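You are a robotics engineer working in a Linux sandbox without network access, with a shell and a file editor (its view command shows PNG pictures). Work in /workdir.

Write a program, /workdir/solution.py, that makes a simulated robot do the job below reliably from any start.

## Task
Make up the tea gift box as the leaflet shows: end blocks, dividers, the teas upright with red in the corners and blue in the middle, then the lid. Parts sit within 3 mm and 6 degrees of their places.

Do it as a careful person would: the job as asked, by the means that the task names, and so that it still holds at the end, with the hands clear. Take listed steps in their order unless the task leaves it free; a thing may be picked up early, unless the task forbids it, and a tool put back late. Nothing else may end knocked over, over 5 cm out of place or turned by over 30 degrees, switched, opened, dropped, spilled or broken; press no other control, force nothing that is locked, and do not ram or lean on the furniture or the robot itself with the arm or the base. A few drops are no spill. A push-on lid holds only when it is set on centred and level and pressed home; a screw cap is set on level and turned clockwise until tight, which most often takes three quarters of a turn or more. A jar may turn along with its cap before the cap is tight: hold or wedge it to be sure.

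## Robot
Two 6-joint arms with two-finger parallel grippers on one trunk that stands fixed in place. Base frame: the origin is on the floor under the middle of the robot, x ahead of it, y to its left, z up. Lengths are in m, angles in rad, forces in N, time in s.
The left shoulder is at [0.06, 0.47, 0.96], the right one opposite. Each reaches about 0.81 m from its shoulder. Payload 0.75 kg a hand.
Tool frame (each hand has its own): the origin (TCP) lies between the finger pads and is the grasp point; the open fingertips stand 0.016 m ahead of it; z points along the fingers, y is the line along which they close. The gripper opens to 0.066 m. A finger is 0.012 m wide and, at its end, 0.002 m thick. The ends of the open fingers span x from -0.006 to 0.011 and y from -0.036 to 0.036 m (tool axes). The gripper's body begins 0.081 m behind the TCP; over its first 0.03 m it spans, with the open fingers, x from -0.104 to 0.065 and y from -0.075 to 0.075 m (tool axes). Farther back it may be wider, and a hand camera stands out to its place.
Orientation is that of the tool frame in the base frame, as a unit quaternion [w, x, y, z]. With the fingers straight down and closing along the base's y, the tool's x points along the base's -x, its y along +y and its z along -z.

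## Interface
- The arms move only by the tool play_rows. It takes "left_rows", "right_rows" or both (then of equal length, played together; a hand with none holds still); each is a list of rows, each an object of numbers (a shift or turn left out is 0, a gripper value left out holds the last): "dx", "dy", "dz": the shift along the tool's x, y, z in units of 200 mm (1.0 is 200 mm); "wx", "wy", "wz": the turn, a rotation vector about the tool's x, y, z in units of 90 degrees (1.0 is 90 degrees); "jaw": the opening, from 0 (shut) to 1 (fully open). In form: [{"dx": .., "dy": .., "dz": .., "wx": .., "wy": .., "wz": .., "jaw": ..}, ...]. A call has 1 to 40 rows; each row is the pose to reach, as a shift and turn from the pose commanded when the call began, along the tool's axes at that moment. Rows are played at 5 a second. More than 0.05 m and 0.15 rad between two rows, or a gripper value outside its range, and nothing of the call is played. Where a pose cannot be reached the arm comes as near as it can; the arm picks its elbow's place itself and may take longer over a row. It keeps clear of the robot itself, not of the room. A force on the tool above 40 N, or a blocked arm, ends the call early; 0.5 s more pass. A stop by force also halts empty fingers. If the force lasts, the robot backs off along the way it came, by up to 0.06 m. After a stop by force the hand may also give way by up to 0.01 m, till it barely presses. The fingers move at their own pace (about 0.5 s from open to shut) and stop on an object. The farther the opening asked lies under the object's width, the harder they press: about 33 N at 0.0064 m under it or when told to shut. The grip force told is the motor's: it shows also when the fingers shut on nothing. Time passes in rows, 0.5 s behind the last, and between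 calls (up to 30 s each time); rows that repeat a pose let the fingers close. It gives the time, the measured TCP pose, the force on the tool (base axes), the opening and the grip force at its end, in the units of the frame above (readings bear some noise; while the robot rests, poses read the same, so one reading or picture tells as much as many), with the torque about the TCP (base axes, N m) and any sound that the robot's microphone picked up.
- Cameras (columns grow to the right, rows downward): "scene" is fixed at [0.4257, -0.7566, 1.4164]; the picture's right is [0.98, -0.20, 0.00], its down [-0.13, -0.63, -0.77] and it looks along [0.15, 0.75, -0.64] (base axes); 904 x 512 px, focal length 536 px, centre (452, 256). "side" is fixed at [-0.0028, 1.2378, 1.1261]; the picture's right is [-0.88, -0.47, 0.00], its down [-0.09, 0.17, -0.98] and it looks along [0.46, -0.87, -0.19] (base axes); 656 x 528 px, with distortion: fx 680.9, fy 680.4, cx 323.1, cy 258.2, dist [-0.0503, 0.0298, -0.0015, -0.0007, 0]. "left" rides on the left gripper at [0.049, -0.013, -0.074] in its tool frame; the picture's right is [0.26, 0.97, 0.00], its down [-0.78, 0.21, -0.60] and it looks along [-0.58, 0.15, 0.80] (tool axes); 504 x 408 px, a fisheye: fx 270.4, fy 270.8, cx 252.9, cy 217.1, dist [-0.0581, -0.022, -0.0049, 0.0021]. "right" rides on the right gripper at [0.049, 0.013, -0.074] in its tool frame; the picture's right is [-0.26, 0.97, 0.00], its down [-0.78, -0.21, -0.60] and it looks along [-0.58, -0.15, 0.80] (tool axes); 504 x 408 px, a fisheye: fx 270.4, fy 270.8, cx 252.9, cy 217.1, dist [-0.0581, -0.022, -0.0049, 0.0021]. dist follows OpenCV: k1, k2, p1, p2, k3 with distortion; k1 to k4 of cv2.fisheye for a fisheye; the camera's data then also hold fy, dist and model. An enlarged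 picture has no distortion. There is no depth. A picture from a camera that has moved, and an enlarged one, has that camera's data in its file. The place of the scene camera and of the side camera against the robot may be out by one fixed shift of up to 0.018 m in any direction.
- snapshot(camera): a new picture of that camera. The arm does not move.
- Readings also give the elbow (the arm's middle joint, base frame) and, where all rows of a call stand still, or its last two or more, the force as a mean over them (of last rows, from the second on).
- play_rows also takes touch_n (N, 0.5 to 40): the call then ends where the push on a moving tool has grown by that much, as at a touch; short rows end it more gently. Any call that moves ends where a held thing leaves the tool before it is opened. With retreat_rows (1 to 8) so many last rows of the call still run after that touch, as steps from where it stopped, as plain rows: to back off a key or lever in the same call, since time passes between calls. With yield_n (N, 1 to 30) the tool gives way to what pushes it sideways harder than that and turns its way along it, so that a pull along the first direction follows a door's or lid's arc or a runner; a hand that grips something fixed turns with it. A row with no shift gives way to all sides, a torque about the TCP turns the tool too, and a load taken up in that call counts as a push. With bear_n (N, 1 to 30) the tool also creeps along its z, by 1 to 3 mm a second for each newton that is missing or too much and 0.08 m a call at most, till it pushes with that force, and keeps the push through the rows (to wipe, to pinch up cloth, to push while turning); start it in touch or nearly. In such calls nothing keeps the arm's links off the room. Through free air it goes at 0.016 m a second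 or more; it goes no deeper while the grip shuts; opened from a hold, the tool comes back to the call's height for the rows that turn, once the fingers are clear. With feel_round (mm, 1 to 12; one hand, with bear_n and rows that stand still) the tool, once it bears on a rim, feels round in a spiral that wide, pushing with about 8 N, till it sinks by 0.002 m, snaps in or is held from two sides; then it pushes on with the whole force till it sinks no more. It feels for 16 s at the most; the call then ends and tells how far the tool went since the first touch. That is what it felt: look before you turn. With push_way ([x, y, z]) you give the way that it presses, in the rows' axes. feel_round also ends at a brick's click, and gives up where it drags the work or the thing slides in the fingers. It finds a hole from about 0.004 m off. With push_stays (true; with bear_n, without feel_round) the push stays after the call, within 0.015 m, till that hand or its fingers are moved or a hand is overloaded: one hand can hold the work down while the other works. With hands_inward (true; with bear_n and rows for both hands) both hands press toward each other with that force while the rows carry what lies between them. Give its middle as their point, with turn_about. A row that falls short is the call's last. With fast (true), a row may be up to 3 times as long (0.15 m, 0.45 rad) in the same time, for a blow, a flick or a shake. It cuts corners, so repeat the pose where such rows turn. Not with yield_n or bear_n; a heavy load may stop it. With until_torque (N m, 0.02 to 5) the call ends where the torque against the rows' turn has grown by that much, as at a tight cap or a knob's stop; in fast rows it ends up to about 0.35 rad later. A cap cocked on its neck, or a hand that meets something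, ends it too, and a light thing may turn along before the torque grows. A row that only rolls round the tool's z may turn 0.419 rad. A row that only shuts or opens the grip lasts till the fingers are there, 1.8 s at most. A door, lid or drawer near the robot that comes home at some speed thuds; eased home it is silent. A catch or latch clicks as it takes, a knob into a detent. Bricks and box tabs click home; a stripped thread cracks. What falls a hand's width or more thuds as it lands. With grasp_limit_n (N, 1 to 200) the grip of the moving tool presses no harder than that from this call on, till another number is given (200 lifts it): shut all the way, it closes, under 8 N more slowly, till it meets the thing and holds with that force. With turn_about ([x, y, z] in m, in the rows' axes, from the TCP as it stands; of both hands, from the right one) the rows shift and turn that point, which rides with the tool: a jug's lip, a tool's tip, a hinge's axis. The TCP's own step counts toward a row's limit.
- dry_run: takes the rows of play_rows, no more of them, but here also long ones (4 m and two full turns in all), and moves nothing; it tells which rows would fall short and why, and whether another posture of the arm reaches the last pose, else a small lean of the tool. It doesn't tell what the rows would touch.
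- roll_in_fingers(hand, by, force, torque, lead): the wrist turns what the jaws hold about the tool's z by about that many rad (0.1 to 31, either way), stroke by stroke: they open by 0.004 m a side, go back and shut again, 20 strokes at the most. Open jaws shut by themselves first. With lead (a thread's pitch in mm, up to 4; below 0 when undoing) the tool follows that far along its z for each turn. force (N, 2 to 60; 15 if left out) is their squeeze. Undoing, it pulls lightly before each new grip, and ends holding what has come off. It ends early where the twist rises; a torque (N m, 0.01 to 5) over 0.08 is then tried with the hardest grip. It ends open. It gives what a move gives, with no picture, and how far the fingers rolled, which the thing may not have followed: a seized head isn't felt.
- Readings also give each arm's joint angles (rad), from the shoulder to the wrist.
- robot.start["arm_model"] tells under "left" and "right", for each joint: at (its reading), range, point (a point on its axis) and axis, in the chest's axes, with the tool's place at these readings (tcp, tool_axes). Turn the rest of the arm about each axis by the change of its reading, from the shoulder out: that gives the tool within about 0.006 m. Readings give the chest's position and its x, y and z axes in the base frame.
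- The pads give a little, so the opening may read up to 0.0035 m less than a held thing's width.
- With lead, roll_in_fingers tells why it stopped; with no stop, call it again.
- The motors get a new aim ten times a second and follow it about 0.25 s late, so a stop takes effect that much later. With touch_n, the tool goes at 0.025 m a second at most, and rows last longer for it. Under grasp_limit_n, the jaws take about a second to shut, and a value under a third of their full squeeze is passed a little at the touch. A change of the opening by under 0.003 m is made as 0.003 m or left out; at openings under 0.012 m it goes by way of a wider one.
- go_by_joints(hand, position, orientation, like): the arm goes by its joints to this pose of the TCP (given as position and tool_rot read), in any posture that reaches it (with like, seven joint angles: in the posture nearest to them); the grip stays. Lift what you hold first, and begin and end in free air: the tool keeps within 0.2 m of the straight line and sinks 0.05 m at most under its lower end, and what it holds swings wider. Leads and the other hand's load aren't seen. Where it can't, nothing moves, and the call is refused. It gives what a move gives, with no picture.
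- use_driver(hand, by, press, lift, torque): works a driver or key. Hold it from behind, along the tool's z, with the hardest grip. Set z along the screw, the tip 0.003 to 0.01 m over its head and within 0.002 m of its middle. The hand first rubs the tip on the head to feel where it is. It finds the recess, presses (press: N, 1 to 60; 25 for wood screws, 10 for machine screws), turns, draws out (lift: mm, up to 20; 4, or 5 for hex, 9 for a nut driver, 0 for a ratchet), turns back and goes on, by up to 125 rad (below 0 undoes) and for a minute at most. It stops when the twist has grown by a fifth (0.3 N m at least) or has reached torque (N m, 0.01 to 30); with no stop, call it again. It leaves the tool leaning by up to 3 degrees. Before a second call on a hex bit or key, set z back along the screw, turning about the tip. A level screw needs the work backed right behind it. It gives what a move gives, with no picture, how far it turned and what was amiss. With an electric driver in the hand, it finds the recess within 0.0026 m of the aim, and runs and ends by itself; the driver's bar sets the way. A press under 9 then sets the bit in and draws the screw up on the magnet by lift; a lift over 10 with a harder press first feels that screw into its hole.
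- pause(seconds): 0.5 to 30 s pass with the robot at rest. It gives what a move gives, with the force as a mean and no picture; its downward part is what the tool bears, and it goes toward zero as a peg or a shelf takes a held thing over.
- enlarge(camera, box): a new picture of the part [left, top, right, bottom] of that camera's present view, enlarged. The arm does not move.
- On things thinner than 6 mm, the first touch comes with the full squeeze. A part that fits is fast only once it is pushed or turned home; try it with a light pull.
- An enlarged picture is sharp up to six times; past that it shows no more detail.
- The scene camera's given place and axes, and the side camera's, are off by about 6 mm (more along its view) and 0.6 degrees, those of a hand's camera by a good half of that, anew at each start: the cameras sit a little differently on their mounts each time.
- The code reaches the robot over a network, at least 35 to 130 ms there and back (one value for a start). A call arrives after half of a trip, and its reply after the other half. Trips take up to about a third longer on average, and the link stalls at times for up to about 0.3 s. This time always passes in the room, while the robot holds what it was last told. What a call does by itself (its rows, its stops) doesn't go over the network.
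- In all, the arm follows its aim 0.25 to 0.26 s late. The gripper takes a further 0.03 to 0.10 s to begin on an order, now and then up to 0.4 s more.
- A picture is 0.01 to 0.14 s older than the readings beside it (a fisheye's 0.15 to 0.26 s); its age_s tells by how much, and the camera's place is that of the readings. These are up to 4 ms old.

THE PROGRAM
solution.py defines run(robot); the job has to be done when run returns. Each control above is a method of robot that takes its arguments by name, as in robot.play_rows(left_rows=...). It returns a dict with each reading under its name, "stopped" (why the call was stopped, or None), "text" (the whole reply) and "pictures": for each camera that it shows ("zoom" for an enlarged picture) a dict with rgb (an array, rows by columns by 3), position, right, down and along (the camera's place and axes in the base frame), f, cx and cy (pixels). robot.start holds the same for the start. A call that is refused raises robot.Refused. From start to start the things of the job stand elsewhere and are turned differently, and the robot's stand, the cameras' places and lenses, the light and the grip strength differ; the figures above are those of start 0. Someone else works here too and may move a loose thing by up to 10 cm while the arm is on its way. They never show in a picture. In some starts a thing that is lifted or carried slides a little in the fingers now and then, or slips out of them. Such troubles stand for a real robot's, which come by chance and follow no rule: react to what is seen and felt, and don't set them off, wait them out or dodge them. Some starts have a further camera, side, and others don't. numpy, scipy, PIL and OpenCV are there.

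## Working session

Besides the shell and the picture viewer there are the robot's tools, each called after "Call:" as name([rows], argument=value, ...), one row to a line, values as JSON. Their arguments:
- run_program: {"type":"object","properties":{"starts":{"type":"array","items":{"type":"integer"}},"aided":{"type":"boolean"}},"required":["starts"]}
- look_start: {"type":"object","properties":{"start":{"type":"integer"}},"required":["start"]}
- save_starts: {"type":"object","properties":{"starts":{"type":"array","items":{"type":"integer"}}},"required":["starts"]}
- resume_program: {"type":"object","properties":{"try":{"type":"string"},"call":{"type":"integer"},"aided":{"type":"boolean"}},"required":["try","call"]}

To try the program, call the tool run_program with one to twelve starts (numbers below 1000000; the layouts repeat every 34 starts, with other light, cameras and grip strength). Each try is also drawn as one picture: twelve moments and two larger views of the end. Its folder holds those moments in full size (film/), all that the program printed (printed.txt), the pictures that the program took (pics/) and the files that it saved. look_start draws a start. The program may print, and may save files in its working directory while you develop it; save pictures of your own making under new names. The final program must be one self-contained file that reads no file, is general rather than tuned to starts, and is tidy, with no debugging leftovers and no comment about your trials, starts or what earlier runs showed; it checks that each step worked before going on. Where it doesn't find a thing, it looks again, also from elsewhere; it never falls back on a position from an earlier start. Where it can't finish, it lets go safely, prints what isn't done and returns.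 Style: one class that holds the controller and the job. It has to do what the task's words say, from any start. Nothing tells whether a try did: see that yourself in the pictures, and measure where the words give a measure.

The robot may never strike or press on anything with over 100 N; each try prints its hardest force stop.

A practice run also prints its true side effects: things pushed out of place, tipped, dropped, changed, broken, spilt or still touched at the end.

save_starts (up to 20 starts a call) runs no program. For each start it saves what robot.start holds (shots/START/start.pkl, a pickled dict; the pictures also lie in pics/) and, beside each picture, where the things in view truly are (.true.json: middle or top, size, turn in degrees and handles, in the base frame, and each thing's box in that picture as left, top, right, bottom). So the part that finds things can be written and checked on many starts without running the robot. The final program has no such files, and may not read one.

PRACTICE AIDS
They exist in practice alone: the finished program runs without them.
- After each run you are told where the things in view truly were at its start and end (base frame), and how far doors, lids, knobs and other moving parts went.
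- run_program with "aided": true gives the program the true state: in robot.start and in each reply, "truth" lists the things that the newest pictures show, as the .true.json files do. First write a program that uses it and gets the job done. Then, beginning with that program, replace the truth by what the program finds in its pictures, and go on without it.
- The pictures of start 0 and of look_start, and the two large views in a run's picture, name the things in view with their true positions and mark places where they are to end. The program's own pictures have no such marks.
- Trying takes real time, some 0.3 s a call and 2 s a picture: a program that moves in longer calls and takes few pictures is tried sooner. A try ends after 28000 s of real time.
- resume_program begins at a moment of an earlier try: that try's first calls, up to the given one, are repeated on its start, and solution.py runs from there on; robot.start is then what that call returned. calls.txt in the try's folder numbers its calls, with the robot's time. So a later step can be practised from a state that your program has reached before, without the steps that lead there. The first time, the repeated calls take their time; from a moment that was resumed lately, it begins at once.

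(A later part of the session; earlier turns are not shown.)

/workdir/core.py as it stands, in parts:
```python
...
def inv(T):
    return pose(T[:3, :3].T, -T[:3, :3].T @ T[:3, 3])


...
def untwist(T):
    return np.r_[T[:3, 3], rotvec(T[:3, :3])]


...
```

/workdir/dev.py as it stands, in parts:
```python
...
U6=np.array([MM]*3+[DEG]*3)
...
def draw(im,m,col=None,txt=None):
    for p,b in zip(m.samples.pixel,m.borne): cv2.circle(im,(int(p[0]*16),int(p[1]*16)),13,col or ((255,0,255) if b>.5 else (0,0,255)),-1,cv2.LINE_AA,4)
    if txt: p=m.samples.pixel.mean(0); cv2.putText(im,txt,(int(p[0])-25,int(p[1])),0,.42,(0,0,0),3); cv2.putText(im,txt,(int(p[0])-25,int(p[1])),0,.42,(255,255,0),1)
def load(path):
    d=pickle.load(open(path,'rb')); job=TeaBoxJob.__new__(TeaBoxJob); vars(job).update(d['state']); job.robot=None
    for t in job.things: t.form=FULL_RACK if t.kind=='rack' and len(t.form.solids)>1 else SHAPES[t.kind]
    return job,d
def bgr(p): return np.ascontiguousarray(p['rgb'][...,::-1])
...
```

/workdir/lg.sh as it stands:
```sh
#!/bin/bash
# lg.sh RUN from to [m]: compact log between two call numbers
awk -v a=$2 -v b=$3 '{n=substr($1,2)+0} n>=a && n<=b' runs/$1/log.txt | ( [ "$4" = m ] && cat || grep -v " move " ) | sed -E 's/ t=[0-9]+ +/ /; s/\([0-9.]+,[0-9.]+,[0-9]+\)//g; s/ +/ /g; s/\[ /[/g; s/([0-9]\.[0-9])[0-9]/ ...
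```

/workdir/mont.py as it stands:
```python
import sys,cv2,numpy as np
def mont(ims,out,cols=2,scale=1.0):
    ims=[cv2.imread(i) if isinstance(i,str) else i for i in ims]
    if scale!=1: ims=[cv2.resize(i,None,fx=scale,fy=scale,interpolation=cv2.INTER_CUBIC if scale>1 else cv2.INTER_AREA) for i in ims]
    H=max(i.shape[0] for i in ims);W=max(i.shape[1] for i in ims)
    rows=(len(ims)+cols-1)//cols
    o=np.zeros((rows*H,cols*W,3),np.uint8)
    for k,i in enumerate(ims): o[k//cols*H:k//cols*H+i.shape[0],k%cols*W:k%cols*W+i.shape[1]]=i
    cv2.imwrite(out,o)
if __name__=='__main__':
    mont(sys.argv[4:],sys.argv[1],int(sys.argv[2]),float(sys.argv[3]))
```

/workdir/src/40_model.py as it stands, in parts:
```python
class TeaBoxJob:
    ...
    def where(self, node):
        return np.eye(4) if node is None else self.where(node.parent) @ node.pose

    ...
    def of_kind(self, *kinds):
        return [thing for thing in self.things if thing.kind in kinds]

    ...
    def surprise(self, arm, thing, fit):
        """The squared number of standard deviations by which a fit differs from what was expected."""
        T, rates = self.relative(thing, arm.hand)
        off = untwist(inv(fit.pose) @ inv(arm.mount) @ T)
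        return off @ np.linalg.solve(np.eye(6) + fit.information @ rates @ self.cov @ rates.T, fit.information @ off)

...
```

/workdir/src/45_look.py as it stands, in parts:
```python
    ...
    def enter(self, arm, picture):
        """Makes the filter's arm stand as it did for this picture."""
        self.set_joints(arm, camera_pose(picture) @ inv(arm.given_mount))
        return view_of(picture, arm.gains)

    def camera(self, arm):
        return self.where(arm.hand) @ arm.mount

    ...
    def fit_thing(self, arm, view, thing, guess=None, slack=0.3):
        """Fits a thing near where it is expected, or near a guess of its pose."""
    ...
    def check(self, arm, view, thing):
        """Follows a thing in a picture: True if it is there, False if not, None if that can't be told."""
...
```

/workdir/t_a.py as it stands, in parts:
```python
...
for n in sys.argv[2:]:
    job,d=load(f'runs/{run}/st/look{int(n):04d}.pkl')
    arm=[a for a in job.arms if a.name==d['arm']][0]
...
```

Call:
run_program(starts=[4,7,20,30], aided=true)

```text
start 4: the program ran to its end; ended at 106 s after 67 calls; force stops 0; side effects: tea end is still touched; picture: runs/019_start4/film.png
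truly, at the start (base frame, m): tea gift box middle [0.401, 0.038, 0.76], turned 159.0 degrees; grooved end block middle [0.581, -0.11, 0.768], turned 85.0 degrees; grooved end block middle [0.572, -0.171, 0.768], turned -97.0 degrees; long divider middle [0.295, 0.313, 0.768], turned -91.0 degrees; cross divider middle [0.327, 0.312, 0.768], turned -91.0 degrees; long divider middle [0.359, 0.311, 0.768], turned -91.0 degrees; cross divider middle [0.391, 0.31, 0.768], turned -91.0 degrees; little tea carton middle [0.458, -0.268, 0.766], turned -108.0 degrees; tea tube middle [0.458, -0.162, 0.766], turned 173.0 degrees; little tea carton middle [0.554, -0.29, 0.766], turned 110.0 degrees; tea tube middle [0.398, -0.373, 0.766], turned -111.0 degrees; little tea carton middle [0.505, -0.372, 0.766], turned 97.0 degrees; tea tube middle [0.575, -0.383, 0.766], turned -93.0 degrees; little tea carton middle [0.372, -0.126, 0.766], turned 38.0 degrees; tea tube middle [0.647, -0.336, 0.766], turned -80.0 degrees; little tea carton middle [0.336, -0.458, 0.766], turned -162.0 degrees
truly, at the end (base frame, m): tea gift box middle [0.398, 0.038, 0.76], turned 159.0 degrees; grooved end block middle [0.325, 0.065, 0.772], turned 159.0 degrees; grooved end block middle [0.439, 0.027, 0.848], turned -45.0 degrees; long divider middle [0.295, 0.313, 0.768], turned -91.0 degrees; cross divider middle [0.327, 0.312, 0.768], turned -91.0 degrees; long divider middle [0.359, 0.311, 0.768], turned -91.0 degrees; cross divider middle [0.391, 0.31, 0.768], turned -91.0 degrees; little tea carton middle [0.458, -0.268, 0.766], turned -108.0 degrees; tea tube middle [0.458, -0.162, 0.766], turned 173.0 degrees; little tea carton middle [0.554, -0.29, 0.766], turned 110.0 degrees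; tea tube middle [0.398, -0.373, 0.766], turned -111.0 degrees; little tea carton middle [0.505, -0.372, 0.766], turned 97.0 degrees; tea tube middle [0.575, -0.383, 0.766], turned -93.0 degrees; little tea carton middle [0.372, -0.126, 0.766], turned 38.0 degrees; tea tube middle [0.647, -0.336, 0.766], turned -80.0 degrees; little tea carton middle [0.336, -0.458, 0.766], turned -162.0 degrees

start 7: the program ran to its end; ended at 725 s after 591 calls; force stops 0; side effects: tea lid is still touched; picture: runs/019_start7/film.png
truly, at the start (base frame, m): tea gift box middle [0.429, -0.055, 0.76], turned -98.0 degrees; grooved end block middle [0.574, -0.189, 0.768], turned -83.0 degrees; grooved end block middle [0.463, -0.274, 0.768], turned -103.0 degrees; long divider middle [0.306, 0.206, 0.768], turned -98.0 degrees; cross divider middle [0.337, 0.202, 0.768], turned -98.0 degrees; long divider middle [0.369, 0.197, 0.768], turned -98.0 degrees; cross divider middle [0.401, 0.193, 0.768], turned -98.0 degrees; little tea carton middle [0.323, -0.397, 0.766], turned 7.0 degrees; tea tube middle [0.47, -0.344, 0.766], turned -61.0 degrees; little tea carton middle [0.627, -0.385, 0.766], turned -24.0 degrees; tea tube middle [0.511, -0.495, 0.766], turned 42.0 degrees; little tea carton middle [0.633, -0.482, 0.766], turned 149.0 degrees; tea tube middle [0.609, -0.102, 0.766], turned 57.0 degrees; little tea carton middle [0.411, -0.465, 0.766], turned 8.0 degrees; tea tube middle [0.303, -0.485, 0.766], turned 121.0 degrees; little tea carton middle [0.319, -0.253, 0.766], turned -93.0 degrees
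truly, at the end (base frame, m): tea gift box middle [0.398, -0.068, 0.76], turned -1.0 degrees; grooved end block middle [0.321, -0.068, 0.772], turned 179.0 degrees; grooved end block middle [0.475, -0.07, 0.772], turned 0.0 degrees; long divider middle [0.398, -0.092, 0.762], turned 0.0 degrees; cross divider middle [0.421, -0.069, 0.762], turned -88.0 degrees; long divider middle [0.397, -0.045, 0.762], turned -1.0 degrees; cross divider middle [0.374, -0.069, 0.762], turned -89.0 degrees; little tea carton middle [0.35, -0.114, 0.77], turned 0.0 degrees; tea tube middle [0.35, -0.067, 0.77], turned -61.0 degrees; little tea carton middle [0.444, -0.023, 0.77], turned -1.0 degrees; tea tube middle [0.446, -0.07, 0.77], turned 64.0 degrees; little tea carton middle [0.398, -0.068, 0.77], turned -91.0 degrees; tea tube middle [0.397, -0.021, 0.77], turned 63.0 degrees; little tea carton middle [0.351, -0.02, 0.77], turned 1.0 degrees; tea tube middle [0.399, -0.114, 0.77], turned 173.0 degrees; little tea carton middle [0.446, -0.115, 0.77], turned -89.0 degrees
  #180 STOPPED stopped in row 3 (left hand): the force on the tool changed by as much as was asked; the commanded pose now lies on the row's line, as far along as the tool got
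  #232 STOPPED stopped in row 3 (left hand): the force on the tool changed by as much as was asked; the commanded pose now lies on the row's line, as far along as the tool got
  #341 STOPPED stopped in row 4 (right hand): the force on the tool changed by as much as was asked; the commanded pose now lies on the row's line, as far along as the tool got
  #493 STOPPED stopped in row 5 (right hand): the force on the tool changed by as much as was asked; the commanded pose now lies on the row's line, as far along as the tool got

start 20: the program ran to its end; ended at 263 s after 209 calls; force stops 0; side effects: tea cross is still touched; picture: runs/019_start20/film.png
truly, at the start (base frame, m): tea gift box middle [0.378, -0.144, 0.76], turned -87.0 degrees; grooved end block middle [0.515, -0.288, 0.768], turned 78.0 degrees; grooved end block middle [0.556, -0.667, 0.768], turned -44.0 degrees; long divider middle [0.301, 0.058, 0.768], turned -83.0 degrees; cross divider middle [0.332, 0.062, 0.768], turned -83.0 degrees; long divider middle [0.364, 0.066, 0.768], turned -83.0 degrees; cross divider middle [0.396, 0.07, 0.768], turned -83.0 degrees; little tea carton middle [0.532, -0.382, 0.766], turned -114.0 degrees; tea tube middle [0.349, -0.528, 0.766], turned 85.0 degrees; little tea carton middle [0.54, -0.202, 0.766], turned -19.0 degrees; tea tube middle [0.439, -0.605, 0.766], turned -16.0 degrees; little tea carton middle [0.602, -0.543, 0.766], turned -122.0 degrees; tea tube middle [0.61, -0.2, 0.766], turned -89.0 degrees; little tea carton middle [0.409, -0.417, 0.766], turned -57.0 degrees; tea tube middle [0.482, -0.529, 0.766], turned 2.0 degrees; little tea carton middle [0.325, -0.401, 0.766], turned 126.0 degrees
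truly, at the end (base frame, m): tea gift box middle [0.394, -0.137, 0.76], turned -87.0 degrees; grooved end block middle [0.39, -0.06, 0.772], turned 93.0 degrees; grooved end block middle [0.397, -0.214, 0.772], turned -87.0 degrees; long divider middle [0.37, -0.139, 0.762], turned -87.0 degrees; cross divider middle [0.393, -0.115, 0.776], turned -177.0 degrees; long divider middle [0.417, -0.137, 0.762], turned -87.0 degrees; cross divider middle [0.394, 0.069, 0.768], turned -83.0 degrees; little tea carton middle [0.532, -0.382, 0.766], turned -114.0 degrees; tea tube middle [0.349, -0.528, 0.766], turned 85.0 degrees; little tea carton middle [0.54, -0.202, 0.766], turned -19.0 degrees; tea tube middle [0.439, -0.605, 0.766], turned -16.0 degrees; little tea carton middle [0.602, -0.543, 0.766], turned -122.0 degrees; tea tube middle [0.61, -0.2, 0.766], turned -89.0 degrees; little tea carton middle [0.409, -0.417, 0.766], turned -57.0 degrees; tea tube middle [0.482, -0.529, 0.766], turned 2.0 degrees; little tea carton middle [0.325, -0.401, 0.766], turned 126.0 degrees
  #108 STOPPED stopped in row 4 (right hand): the force on the tool changed by as much as was asked; the commanded pose now lies on the row's line, as far along as the tool got
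  #194 STOPPED stopped in row 4 (right hand): the force on the tool changed by as much as was asked; the commanded pose now lies on the row's line, as far along as the tool got
  #207 STOPPED stopped in row 3 (right hand): the force on the tool changed by as much as was asked; the commanded pose now lies on the row's line, as far along as the tool got

start 30: the program ran to its end; ended at 298 s after 185 calls; force stops 0; side effects: tea long is still touched; picture: runs/019_start30/film.png
truly, at the start (base frame, m): tea gift box middle [0.407, 0.007, 0.76], turned 78.0 degrees; grooved end block middle [0.586, 0.059, 0.768], turned 89.0 degrees; grooved end block middle [0.413, -0.159, 0.768], turned 101.0 degrees; long divider middle [0.31, 0.288, 0.768], turned -95.0 degrees; cross divider middle [0.342, 0.285, 0.768], turned -95.0 degrees; long divider middle [0.373, 0.282, 0.768], turned -95.0 degrees; cross divider middle [0.405, 0.279, 0.768], turned -95.0 degrees; little tea carton middle [0.453, -0.226, 0.766], turned -58.0 degrees; tea tube middle [0.361, -0.281, 0.766], turned -90.0 degrees; little tea carton middle [0.482, -0.384, 0.766], turned -155.0 degrees; tea tube middle [0.478, -0.498, 0.766], turned -115.0 degrees; little tea carton middle [0.641, -0.121, 0.766], turned 105.0 degrees; tea tube middle [0.544, -0.057, 0.766], turned -23.0 degrees; little tea carton middle [0.533, -0.287, 0.766], turned 33.0 degrees; tea tube middle [0.524, -0.177, 0.766], turned 83.0 degrees; little tea carton middle [0.342, -0.397, 0.766], turned 144.0 degrees
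truly, at the end (base frame, m): tea gift box middle [0.404, 0.06, 0.76], turned 75.0 degrees; grooved end block middle [0.423, 0.134, 0.772], turned 74.0 degrees; grooved end block middle [0.383, -0.014, 0.772], turned -105.0 degrees; long divider middle [0.311, 0.287, 0.768], turned -95.0 degrees; cross divider middle [0.343, 0.285, 0.768], turned -95.0 degrees; long divider middle [0.381, 0.067, 0.799], turned -105.0 degrees; cross divider middle [0.406, 0.279, 0.768], turned -95.0 degrees; little tea carton middle [0.453, -0.226, 0.766], turned -58.0 degrees; tea tube middle [0.361, -0.281, 0.766], turned -90.0 degrees; little tea carton middle [0.482, -0.384, 0.766], turned -155.0 degrees; tea tube middle [0.478, -0.498, 0.766], turned -115.0 degrees; little tea carton middle [0.641, -0.121, 0.766], turned 105.0 degrees; tea tube middle [0.544, -0.057, 0.766], turned -23.0 degrees; little tea carton middle [0.533, -0.287, 0.766], turned 33.0 degrees; tea tube middle [0.524, -0.177, 0.766], turned 83.0 degrees; little tea carton middle [0.342, -0.397, 0.766], turned 144.0 degrees
  #145 STOPPED stopped in row 3 (left hand): the force on the tool changed by as much as was asked; the commanded pose now lies on the row's line, as far along as the tool got
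  #163 STOPPED stopped in row 3 (left hand): the force on the tool changed by as much as was asked; the commanded pose now lies on the row's line, as far along as the tool got
  #183 STOPPED stopped in row 3 (left hand): the force on the tool changed by as much as was asked; the commanded pose now lies on the row's line, as far along as the tool got
```

```bash
cd /workdir; for k in 4 7 20 30; do echo == $k; grep "MOVE\|GATE\|SETB\|SINK\|SNUG\|DRAG " runs/019_start$k/log.txt | sed -E 's/ +/ /g; s/ t=[0-9]+//; s/calls /c/; s/GATE [a-z]+/G/; s/SINK [a-z]+/S/' | awk '/MOVE|DRAG|SNUG/{printf "\n%s",$0; next} {$1=""; printf " |%s",$0}' | cut -c1-260; echo; done; ./lg.sh 019_start4 62 70 m
```

```text
== 4

#29 MOVE block right place 0 cost 2.2 tilt 28 [ 0.57 -0.11] | G 40 ok c5
#56 MOVE block right place 1 cost 2.3 tilt 28 [ 0.57 -0.17] | SETBACK the box is not seen where it should be

== 7

#29 DRAG [ 0.44 -0.06] 81.61957420153978 -> [ 0.41 -0.09] 132.8552426080074
#39 MOVE block right place 0 cost 0.0 tilt 7 [ 0.47 -0.28] | G 40 ok c5
#65 MOVE block right place 1 cost 3.4 tilt 7 [ 0.58 -0.19] | G 40 ok c7
#93 DRAG [ 0.42 -0.09] 132.71330454646056 -> [0.4 0. ] 172.51316134346857
#103 MOVE long left place 3 cost 0.8 tilt 14 [0.38 0.19] | G 67 ok c6 | G 54 ok c4 | S 5 ok
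#135 SNUG 0 | SETBACK the box is not seen where it should be
#141 SNUG 0 | SETBACK the box is not seen where it should be
#147 MOVE long left place 2 cost 2.1 tilt 14 [0.31 0.2 ] | G 67 BLOCKED c6 | G 67 BLOCKED c4 | G 67 ok c6 | G 54 ok c4 | S 5 BLOCKED | G 67 BLOCKED c6 | G 67 ok c6 | G 54 ok c4 | S 5 ok
#212 MOVE cross left place 4 cost 0.7 tilt 14 [0.41 0.19] | G 40 ok c7 | S 5 BLOCKED | G 40 ok c5 | S 5 ok
#251 MOVE cross left place 5 cost 1.6 tilt 14 [0.34 0.2 ] | G 40 ok c5 | S 5 ok
#275 DRAG [0.39 0. ] 169.68951168283246 -> [ 0.41 -0.07] 179.23119572440004
#286 MOVE yellow right place 8 cost 0.0 tilt 7 [ 0.31 -0.49] | G 60 ok c6 | G 40 ok c5 | S 5 ok
#316 MOVE yellow right place 6 cost 0.1 tilt 0 [ 0.48 -0.35] | G 60 ok c5 | G 40 ok c9 | S 17 ok
#347 MOVE yellow right place 7 cost 0.4 tilt 14 [ 0.52 -0.5 ] | G 60 ok c5 | G 40 ok c7 | S 9 ok
#378 MOVE yellow right place 9 cost 2.2 tilt 28 [ 0.62 -0.1 ] | G 60 ok c9 | G 40 ok c5 | S 13 ok
#411 MOVE blue right place 10 cost 2.1 tilt 14 [ 0.64 -0.49] | G 60 ok c5 | G 40 ok c9 | S 21 ok
#441 MOVE red right place 11 cost 0.7 tilt 0 [ 0.33 -0.4 ] | G 60 ok c5 | G 40 ok c5 | S 17 ok
#467 MOVE red right place 12 cost 1.3 tilt 0 [ 0.42 -0.47] | G 60 ok c6 | G 40 ok c9 | S 17 ok
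#499 MOVE red right place 13 cost 1.6 tilt 7 [ 0.33 -0.26] | G 60 ok c5 | G 40 ok c7 | S 17 ok
#527 MOVE red right place 14 cost 3.3 tilt 21 [ 0.64 -0.39] | G 60 ok c7 | G 40 BLOCKED c5 | G 40 BLOCKED c10 | G 40 BLOCKED c5 | G 40 ok c5 | S 21 ok
#575 MOVE lid left place 15 cost 2.8 tilt 35 [0.69 0.21] | SETBACK the box is not seen where it should be

== 20

#29 MOVE block right place 0 cost 0.1 tilt 7 [ 0.51 -0.29] | G 40 ok c5
#56 MOVE block right place 1 cost 0.3 tilt 7 [ 0.56 -0.67] | G 40 ok c5
#83 MOVE long right place 3 cost 0.9 tilt 7 [0.3 0.06] | G 67 ok c6 | G 54 ok c4 | S 5 ok
#115 MOVE long right place 2 cost 1.7 tilt 14 [0.36 0.06] | G 67 ok c8 | G 54 ok c4 | S 5 ok
#148 MOVE cross right place 5 cost 0.9 tilt 14 [0.32 0.06] | G 40 BLOCKED c7 | G 40 BLOCKED c6 | G 40 BLOCKED c6 | G 40 BLOCKED c6 | G 40 ok c5 | S 5 BLOCKED | G 40 ok c5 | S 5 BLOCKED | SETBACK the cross does not go in

== 30

#29 MOVE block left place 1 cost 4.8 tilt 35 [0.6 0.06] | G 40 ok c5
#84 MOVE block right place 0 cost 0.8 tilt 0 [ 0.42 -0.16] | G 40 ok c5
#110 DRAG [0.41 0. ] 79.04235329335854 -> [0.41 0.06] 76.15142448648714 | SETBACK the box is not seen where it should be
#122 MOVE long left place 2 cost 0.3 tilt 7 [0.38 0.28] | G 67 ok c8 | G 54 ok c4 | S 5 BLOCKED | G 67 ok c8 | G 54 ok c4 | S 5 BLOCKED | G 67 ok c10 | G 54 ok c4 | S 5 BLOCKED | SETBACK the long does not go in

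#62 jaws r 0 -> 14.9 27.0
#63 move r 4 L0.3 miss [-1.5 0.4 -1.2] F [2.2, 2.1, -7.9] 
#64 look r blo red yel | H [-0.7 -0.1 0.6 -0.3 -0.2 0.1] S [-155.3 137.3 76.1 0.0 -0.1 -76.7]
#65 move r 10 L0.2 miss [-0.4 1.7 1.0] F [-9.2, -12.4, 1.1] 
#66 look r box?** blo lid | H [-0.7 -0.1 0.6 -0.4 -0.2 0.1] S [38.4 -1.9 77.3 0.1 -0.0 -24.2 ]
#67 look r box?** blo lid | H [-0.7 -0.1 0.7 -0.4 -0.3 0.1] S [38.6 -1.8 77.4 0.1 -0.0 -24.2]
#67 SETBACK the box is not seen where it should be
```

```bash
cd /workdir; cat > t_c.py <<'E'
from dev import *
# t_c.py kind run:n ... : draws the fit of one kind of thing
kind=sys.argv[1]; ims=[]; S=float(os.environ.get('S',0.8))
for a in sys.argv[2:]:
    run,n=a.split(':')
    job,d=load(f'runs/{run}/st/look{int(n):04d}.pkl')
    arm=[a for a in job.arms if a.name==d['arm']][0]
    view=job.enter(arm,d['picture']); im=bgr(d['picture'])
    held=[t for t in job.things if t.parent is arm.hand]
    t=([t for t in held if t.kind==kind] or job.of_kind(kind))[0] if not kind.isdigit() else job.filled[int(kind)]
    for h in held:
        if h is not t: job.check(arm,view,h)
    f=job.fit_thing(arm,view,t)
    if f: draw(im,f); print(a,f'{f.support:.2f} {f.cover:.2f} {f.share:.1f} surprise {job.surprise(arm,t,f):.0f}',untwist(inv(inv(job.camera(arm))@job.where(t))@f.pose)/U6)
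    cv2.putText(im,a,(5,20),0,.6,(0,0,255),2)
    ims.append(cv2.resize(im,None,fx=S,fy=S,interpolation=cv2.INTER_AREA))
while len(ims)%4 and len(ims)>4: ims.append(ims[0]*0)
cv2.imwrite('v/a.png',np.vstack([np.hstack(ims[i:i+4]) for i in range(0,len(ims),4)]))
E
grep -B1 "SETBACK the box" runs/019_start{7,30}/log.txt | grep look | cut -c1-150; python t_c.py box 019_start4:66 019_start7:140 019_start7:591 019_start30:121
```

```text
runs/019_start7/log.txt-#141 t=231    look r box?(0.88,1.0,0) blo(0.95,1.0,9) lon(0.69,1.0,3) lid(0.98,0.8,3) 
runs/019_start7/log.txt-#147 t=234    look r box?(0.89,1.0,1) blo(0.96,1.0,10) lon(0.71,1.0,3) lid(0.98,0.8,3) 
runs/019_start7/log.txt-#591 t=725    look l lid(0.91,0.9,2) | in hand [ 3.67 -0.99 -5.21  0.59  0.67  0.38] seat [-0.47  1.81 51.62 -0.1  -0.25  0.31
runs/019_start30/log.txt-#122 t=202    look l box?(0.76,1.0,9)** blo(0.90,1.0,3) blo(0.91,0.9,4) 
019_start4:66 0.78 0.98 4.5 surprise 10 [-1.1  -0.44 -0.56 -0.02 -0.09 -0.86]
019_start7:140 0.88 0.99 0.5 surprise 27 [ 1.94 -1.04 -0.28  0.01 -0.01 -0.93]
019_start30:121 0.78 0.97 9.0 surprise 2 [-0.61  0.33 -0.06 -0.32 -0.13 -0.19]
```

View /workdir/v/a.png

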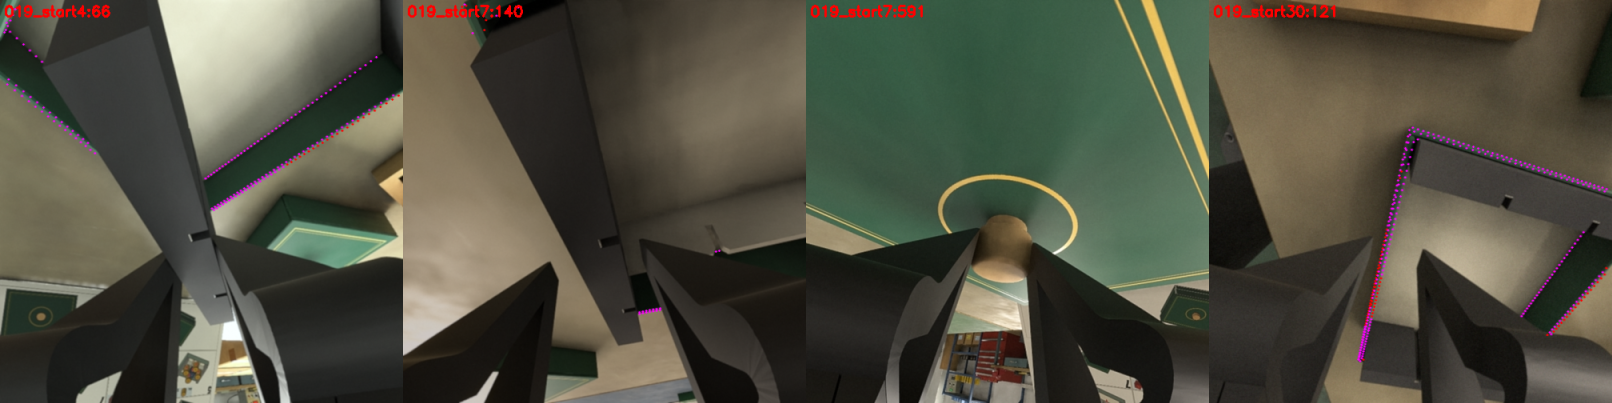

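```bash
cd /workdir; ./lg.sh 019_start30 128 152 m; echo; ./lg.sh 019_start20 154 197 | grep look;  ./lg.sh 019_start20 192 197 m
```

```text
#128 jaws l 0 -> 2.1 20.8
#129 move l 3 L0.3 miss [0.0 -0.7 -0.4] F [-1.2, -0.3, -8.2] 
#130 look l lon rac lon | H [-0.7 -0. 0.9 -0.2 1.6 0.2] S [-209.7 -64.4 75.5 3.4 -2.1 9.3]
#131 move l 11 L0.2 miss [-0.8 1.3 -1.1] F [-11.2, 13.3, 0.2] 
#132 look l box lon blo blo | H [-1.2 -0. 0.8 0.0 0.0 0.3] S [-2.2 -0.6 75.7 0.2 1.6 0.4]
#133 move l 1 L0.3 miss [0.7 0.1 -0.7] F [12.7, -15.2, -2.5] 
#134 look l lon box?** blo blo yel yel | H [-1.2 0.0 0.9 0.0 -0.0 0.3] S [0.1 1.4 69.5 -0.1 -4.2 -0.2]
#135 move l 1 L0.3 miss [-0.6 -0.8 -0.6] F [13.6, -15.7, -2.8] 
#136 move l 1 L0.6 miss [-1.0 0.2 -2.0] F [2.9, -2.5, 5.2] 
#137 move l 1 L0.3 miss [0.6 -0.3 1.6] F [1.0, 0.3, -7.5] 
#138 move l 1 L0.6 miss [-0.6 0.1 -0.7] F [2.0, -2.9, 5.2] 
#139 move l 40 L0 miss [0.3 1.0 -2.4] F [4.0, -4.3, 3.6] 
#140 look l lon box blo blo yel yel | H [-1.4 -0.0 1.1 0.2 -2.2 0.3] S [-0.4 0.3 55.4 -0.2 -2.8 0.3]
#140 GATE long 67 ok calls 8
#141 move l 1 L0.3 miss [0.1 -0.3 -0.3] F [13.2, -14.1, -4.6] 
#142 look l lon box?** blo blo? yel yel | H [-1.5 -0.0 1.2 0.2 -2.3 0.3] S [-0.5 0.8 57.6 -0.1 -4.8 -0.2]
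#143 move l 40 L0 miss [-0.6 2.0 -2.8] F [-3.1, 3.4, 3.5] 
#144 look l lon box?** blo blo? yel yel | H [-1.6 -0.0 1.4 0.2 -2.4 0.3] S [-0.7 -1.0 42.8 -0.6 -4.9 0.6]
#144 GATE long 54 ok calls 4
#146 move l 4 L0 miss [-1.8 4.4 4.6] F [-0.9, 0.8, -2.8] 
#147 look l lon box blo blo? yel yel | H [-1.6 -0.0 1.3 0.3 -2.4 0.3] S [0.1 -1.0 33.3 -0.9 -4.2 0.3]
#147 SINK long 5 BLOCKED
#148 move l 2 L0.3 miss [0.9 -1.4 1.9] F [0.9, -0.6, -7.8] 
#149 move l 3 L0.2 miss [-0.2 0.3 1.0] F [-7.2, 11.7, 0.8] 
#150 look l box lon blo blo | H [-1.5 -0.0 1.1 0.2 -2.3 0.3] S [1.2 1.0 77.0 0.0 -0.3 0.0]
#151 move l 1 L0.3 miss [1.4 1.1 1.1] F [13.1, -14.5, -2.7] 
#152 look l lon box?** blo blo yel yel | H [-1.5 -0.0 1.0 0.2 -2.3 0.3] S [-0.4 2.0 70.5 -0.1 -4.6 -0.1]

#158 look r cro rac?** cro | H [1.8 -0.1 2.5 -0.1 1.0 0.0] S [-56.2 174.5 75.6 0.8 -0.7 96.3]
#160 look r box cro lon blo | H [2.2 -0.3 3.6 -0.1 2.1 0.1] S [-0.6 -1.2 79.2 -0.2 -0.7 2.8]
#162 look r cro box lon lon blo blo | H [2.5 -0.3 3.6 -0.0 2.9 0.2] S [3.0 0.6 51.3 -0.1 -0.9 -0.6]
#167 look r cro box?** lon lon blo blo | H [3.1 -0.3 3.2 -0.6 6.5 -0.1] S [1.1 -0.5 31.6 -0.5 -3.9 -0.5]
#169 look r cro box lon lon blo* blo | H [4.3 -0.3 4.5 -0.5 8.5 -0.1] S [-0.6 0.9 45.4 0.5 -1.9 0.4]
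#173 look r cro box?** lon lon blo* blo | H [4.9 -0.4 6.1 -0.8 11.9 -0.2] S [1.6 0.1 39.0 -0.5 -3.8 0.2 ]
#175 look r cro box lon lon blo blo | H [5.2 -0.4 6.5 -0.7 11.2 -0.2] S [-0.6 -0.5 43.1 -0.1 1.0 -0.8]
#179 look r cro box* lon lon blo blo | H [5.5 -0.4 7. -1.0 12.8 -0.4] S [-1.5 0.4 36.2 -0.0 -1.9 0.2]
#181 look r cro box** lon lon blo blo | H [6.1 -0.5 7.8 -1. 13.7 -0.4] S [-1.1 0.4 45.3 0.4 -0.9 -0.4]
#185 look r cro** box lon lon blo blo | H [4.0 -1.5 -2.4 -4.6 26.1 0.1] S [5.8 0.0 27.6 -3.6 -12.8 0.1]
#188 look r box cro lon blo | H [6.4 -1.6 -0.0 -4.7 24.6 0.1] S [0.9 1.0 77.9 -0.2 1.8 1.4]
#190 look r cro box lon lon blo blo | H [7.0 -1.6 1.0 -4.7 25.2 0.2] S [0.3 -0.0 48.4 -0.1 -0.9 -0.6]
#193 look r cro box lon lon blo blo | H [7.0 -1.7 0.3 -4.8 24.1 0.3] S [0.2 0.8 29.7 0.2 0.5 -0.4 ]
#196 look r cro box lon? lon blo blo | H [6.8 -1.7 -0.2 -4.7 24.9 0.3] S [1.0 0.4 21.6 0.3 -0.5 -1.0]
#192 move r 1 L0 miss [0.2 0.1 -0.0] F [1.5, 1.9, 3.8] 
#193 look r cro box lon lon blo blo | H [7.0 -1.7 0.3 -4.8 24.1 0.3] S [0.2 0.8 29.7 0.2 0.5 -0.4 ]
#193 GATE cross 40 ok calls 5
#195 move r 4 L0 miss [-0.2 -0.7 8.4] F [-1.0, -0.5, -0.9] 
#196 look r cro box lon? lon blo blo | H [6.8 -1.7 -0.2 -4.7 24.9 0.3] S [1.0 0.4 21.6 0.3 -0.5 -1.0]
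#196 SINK cross 5 BLOCKED
#197 move r 3 L0.3 miss [0.4 0.6 -0.4] F [1.4, 0.1, -7.0] 
```

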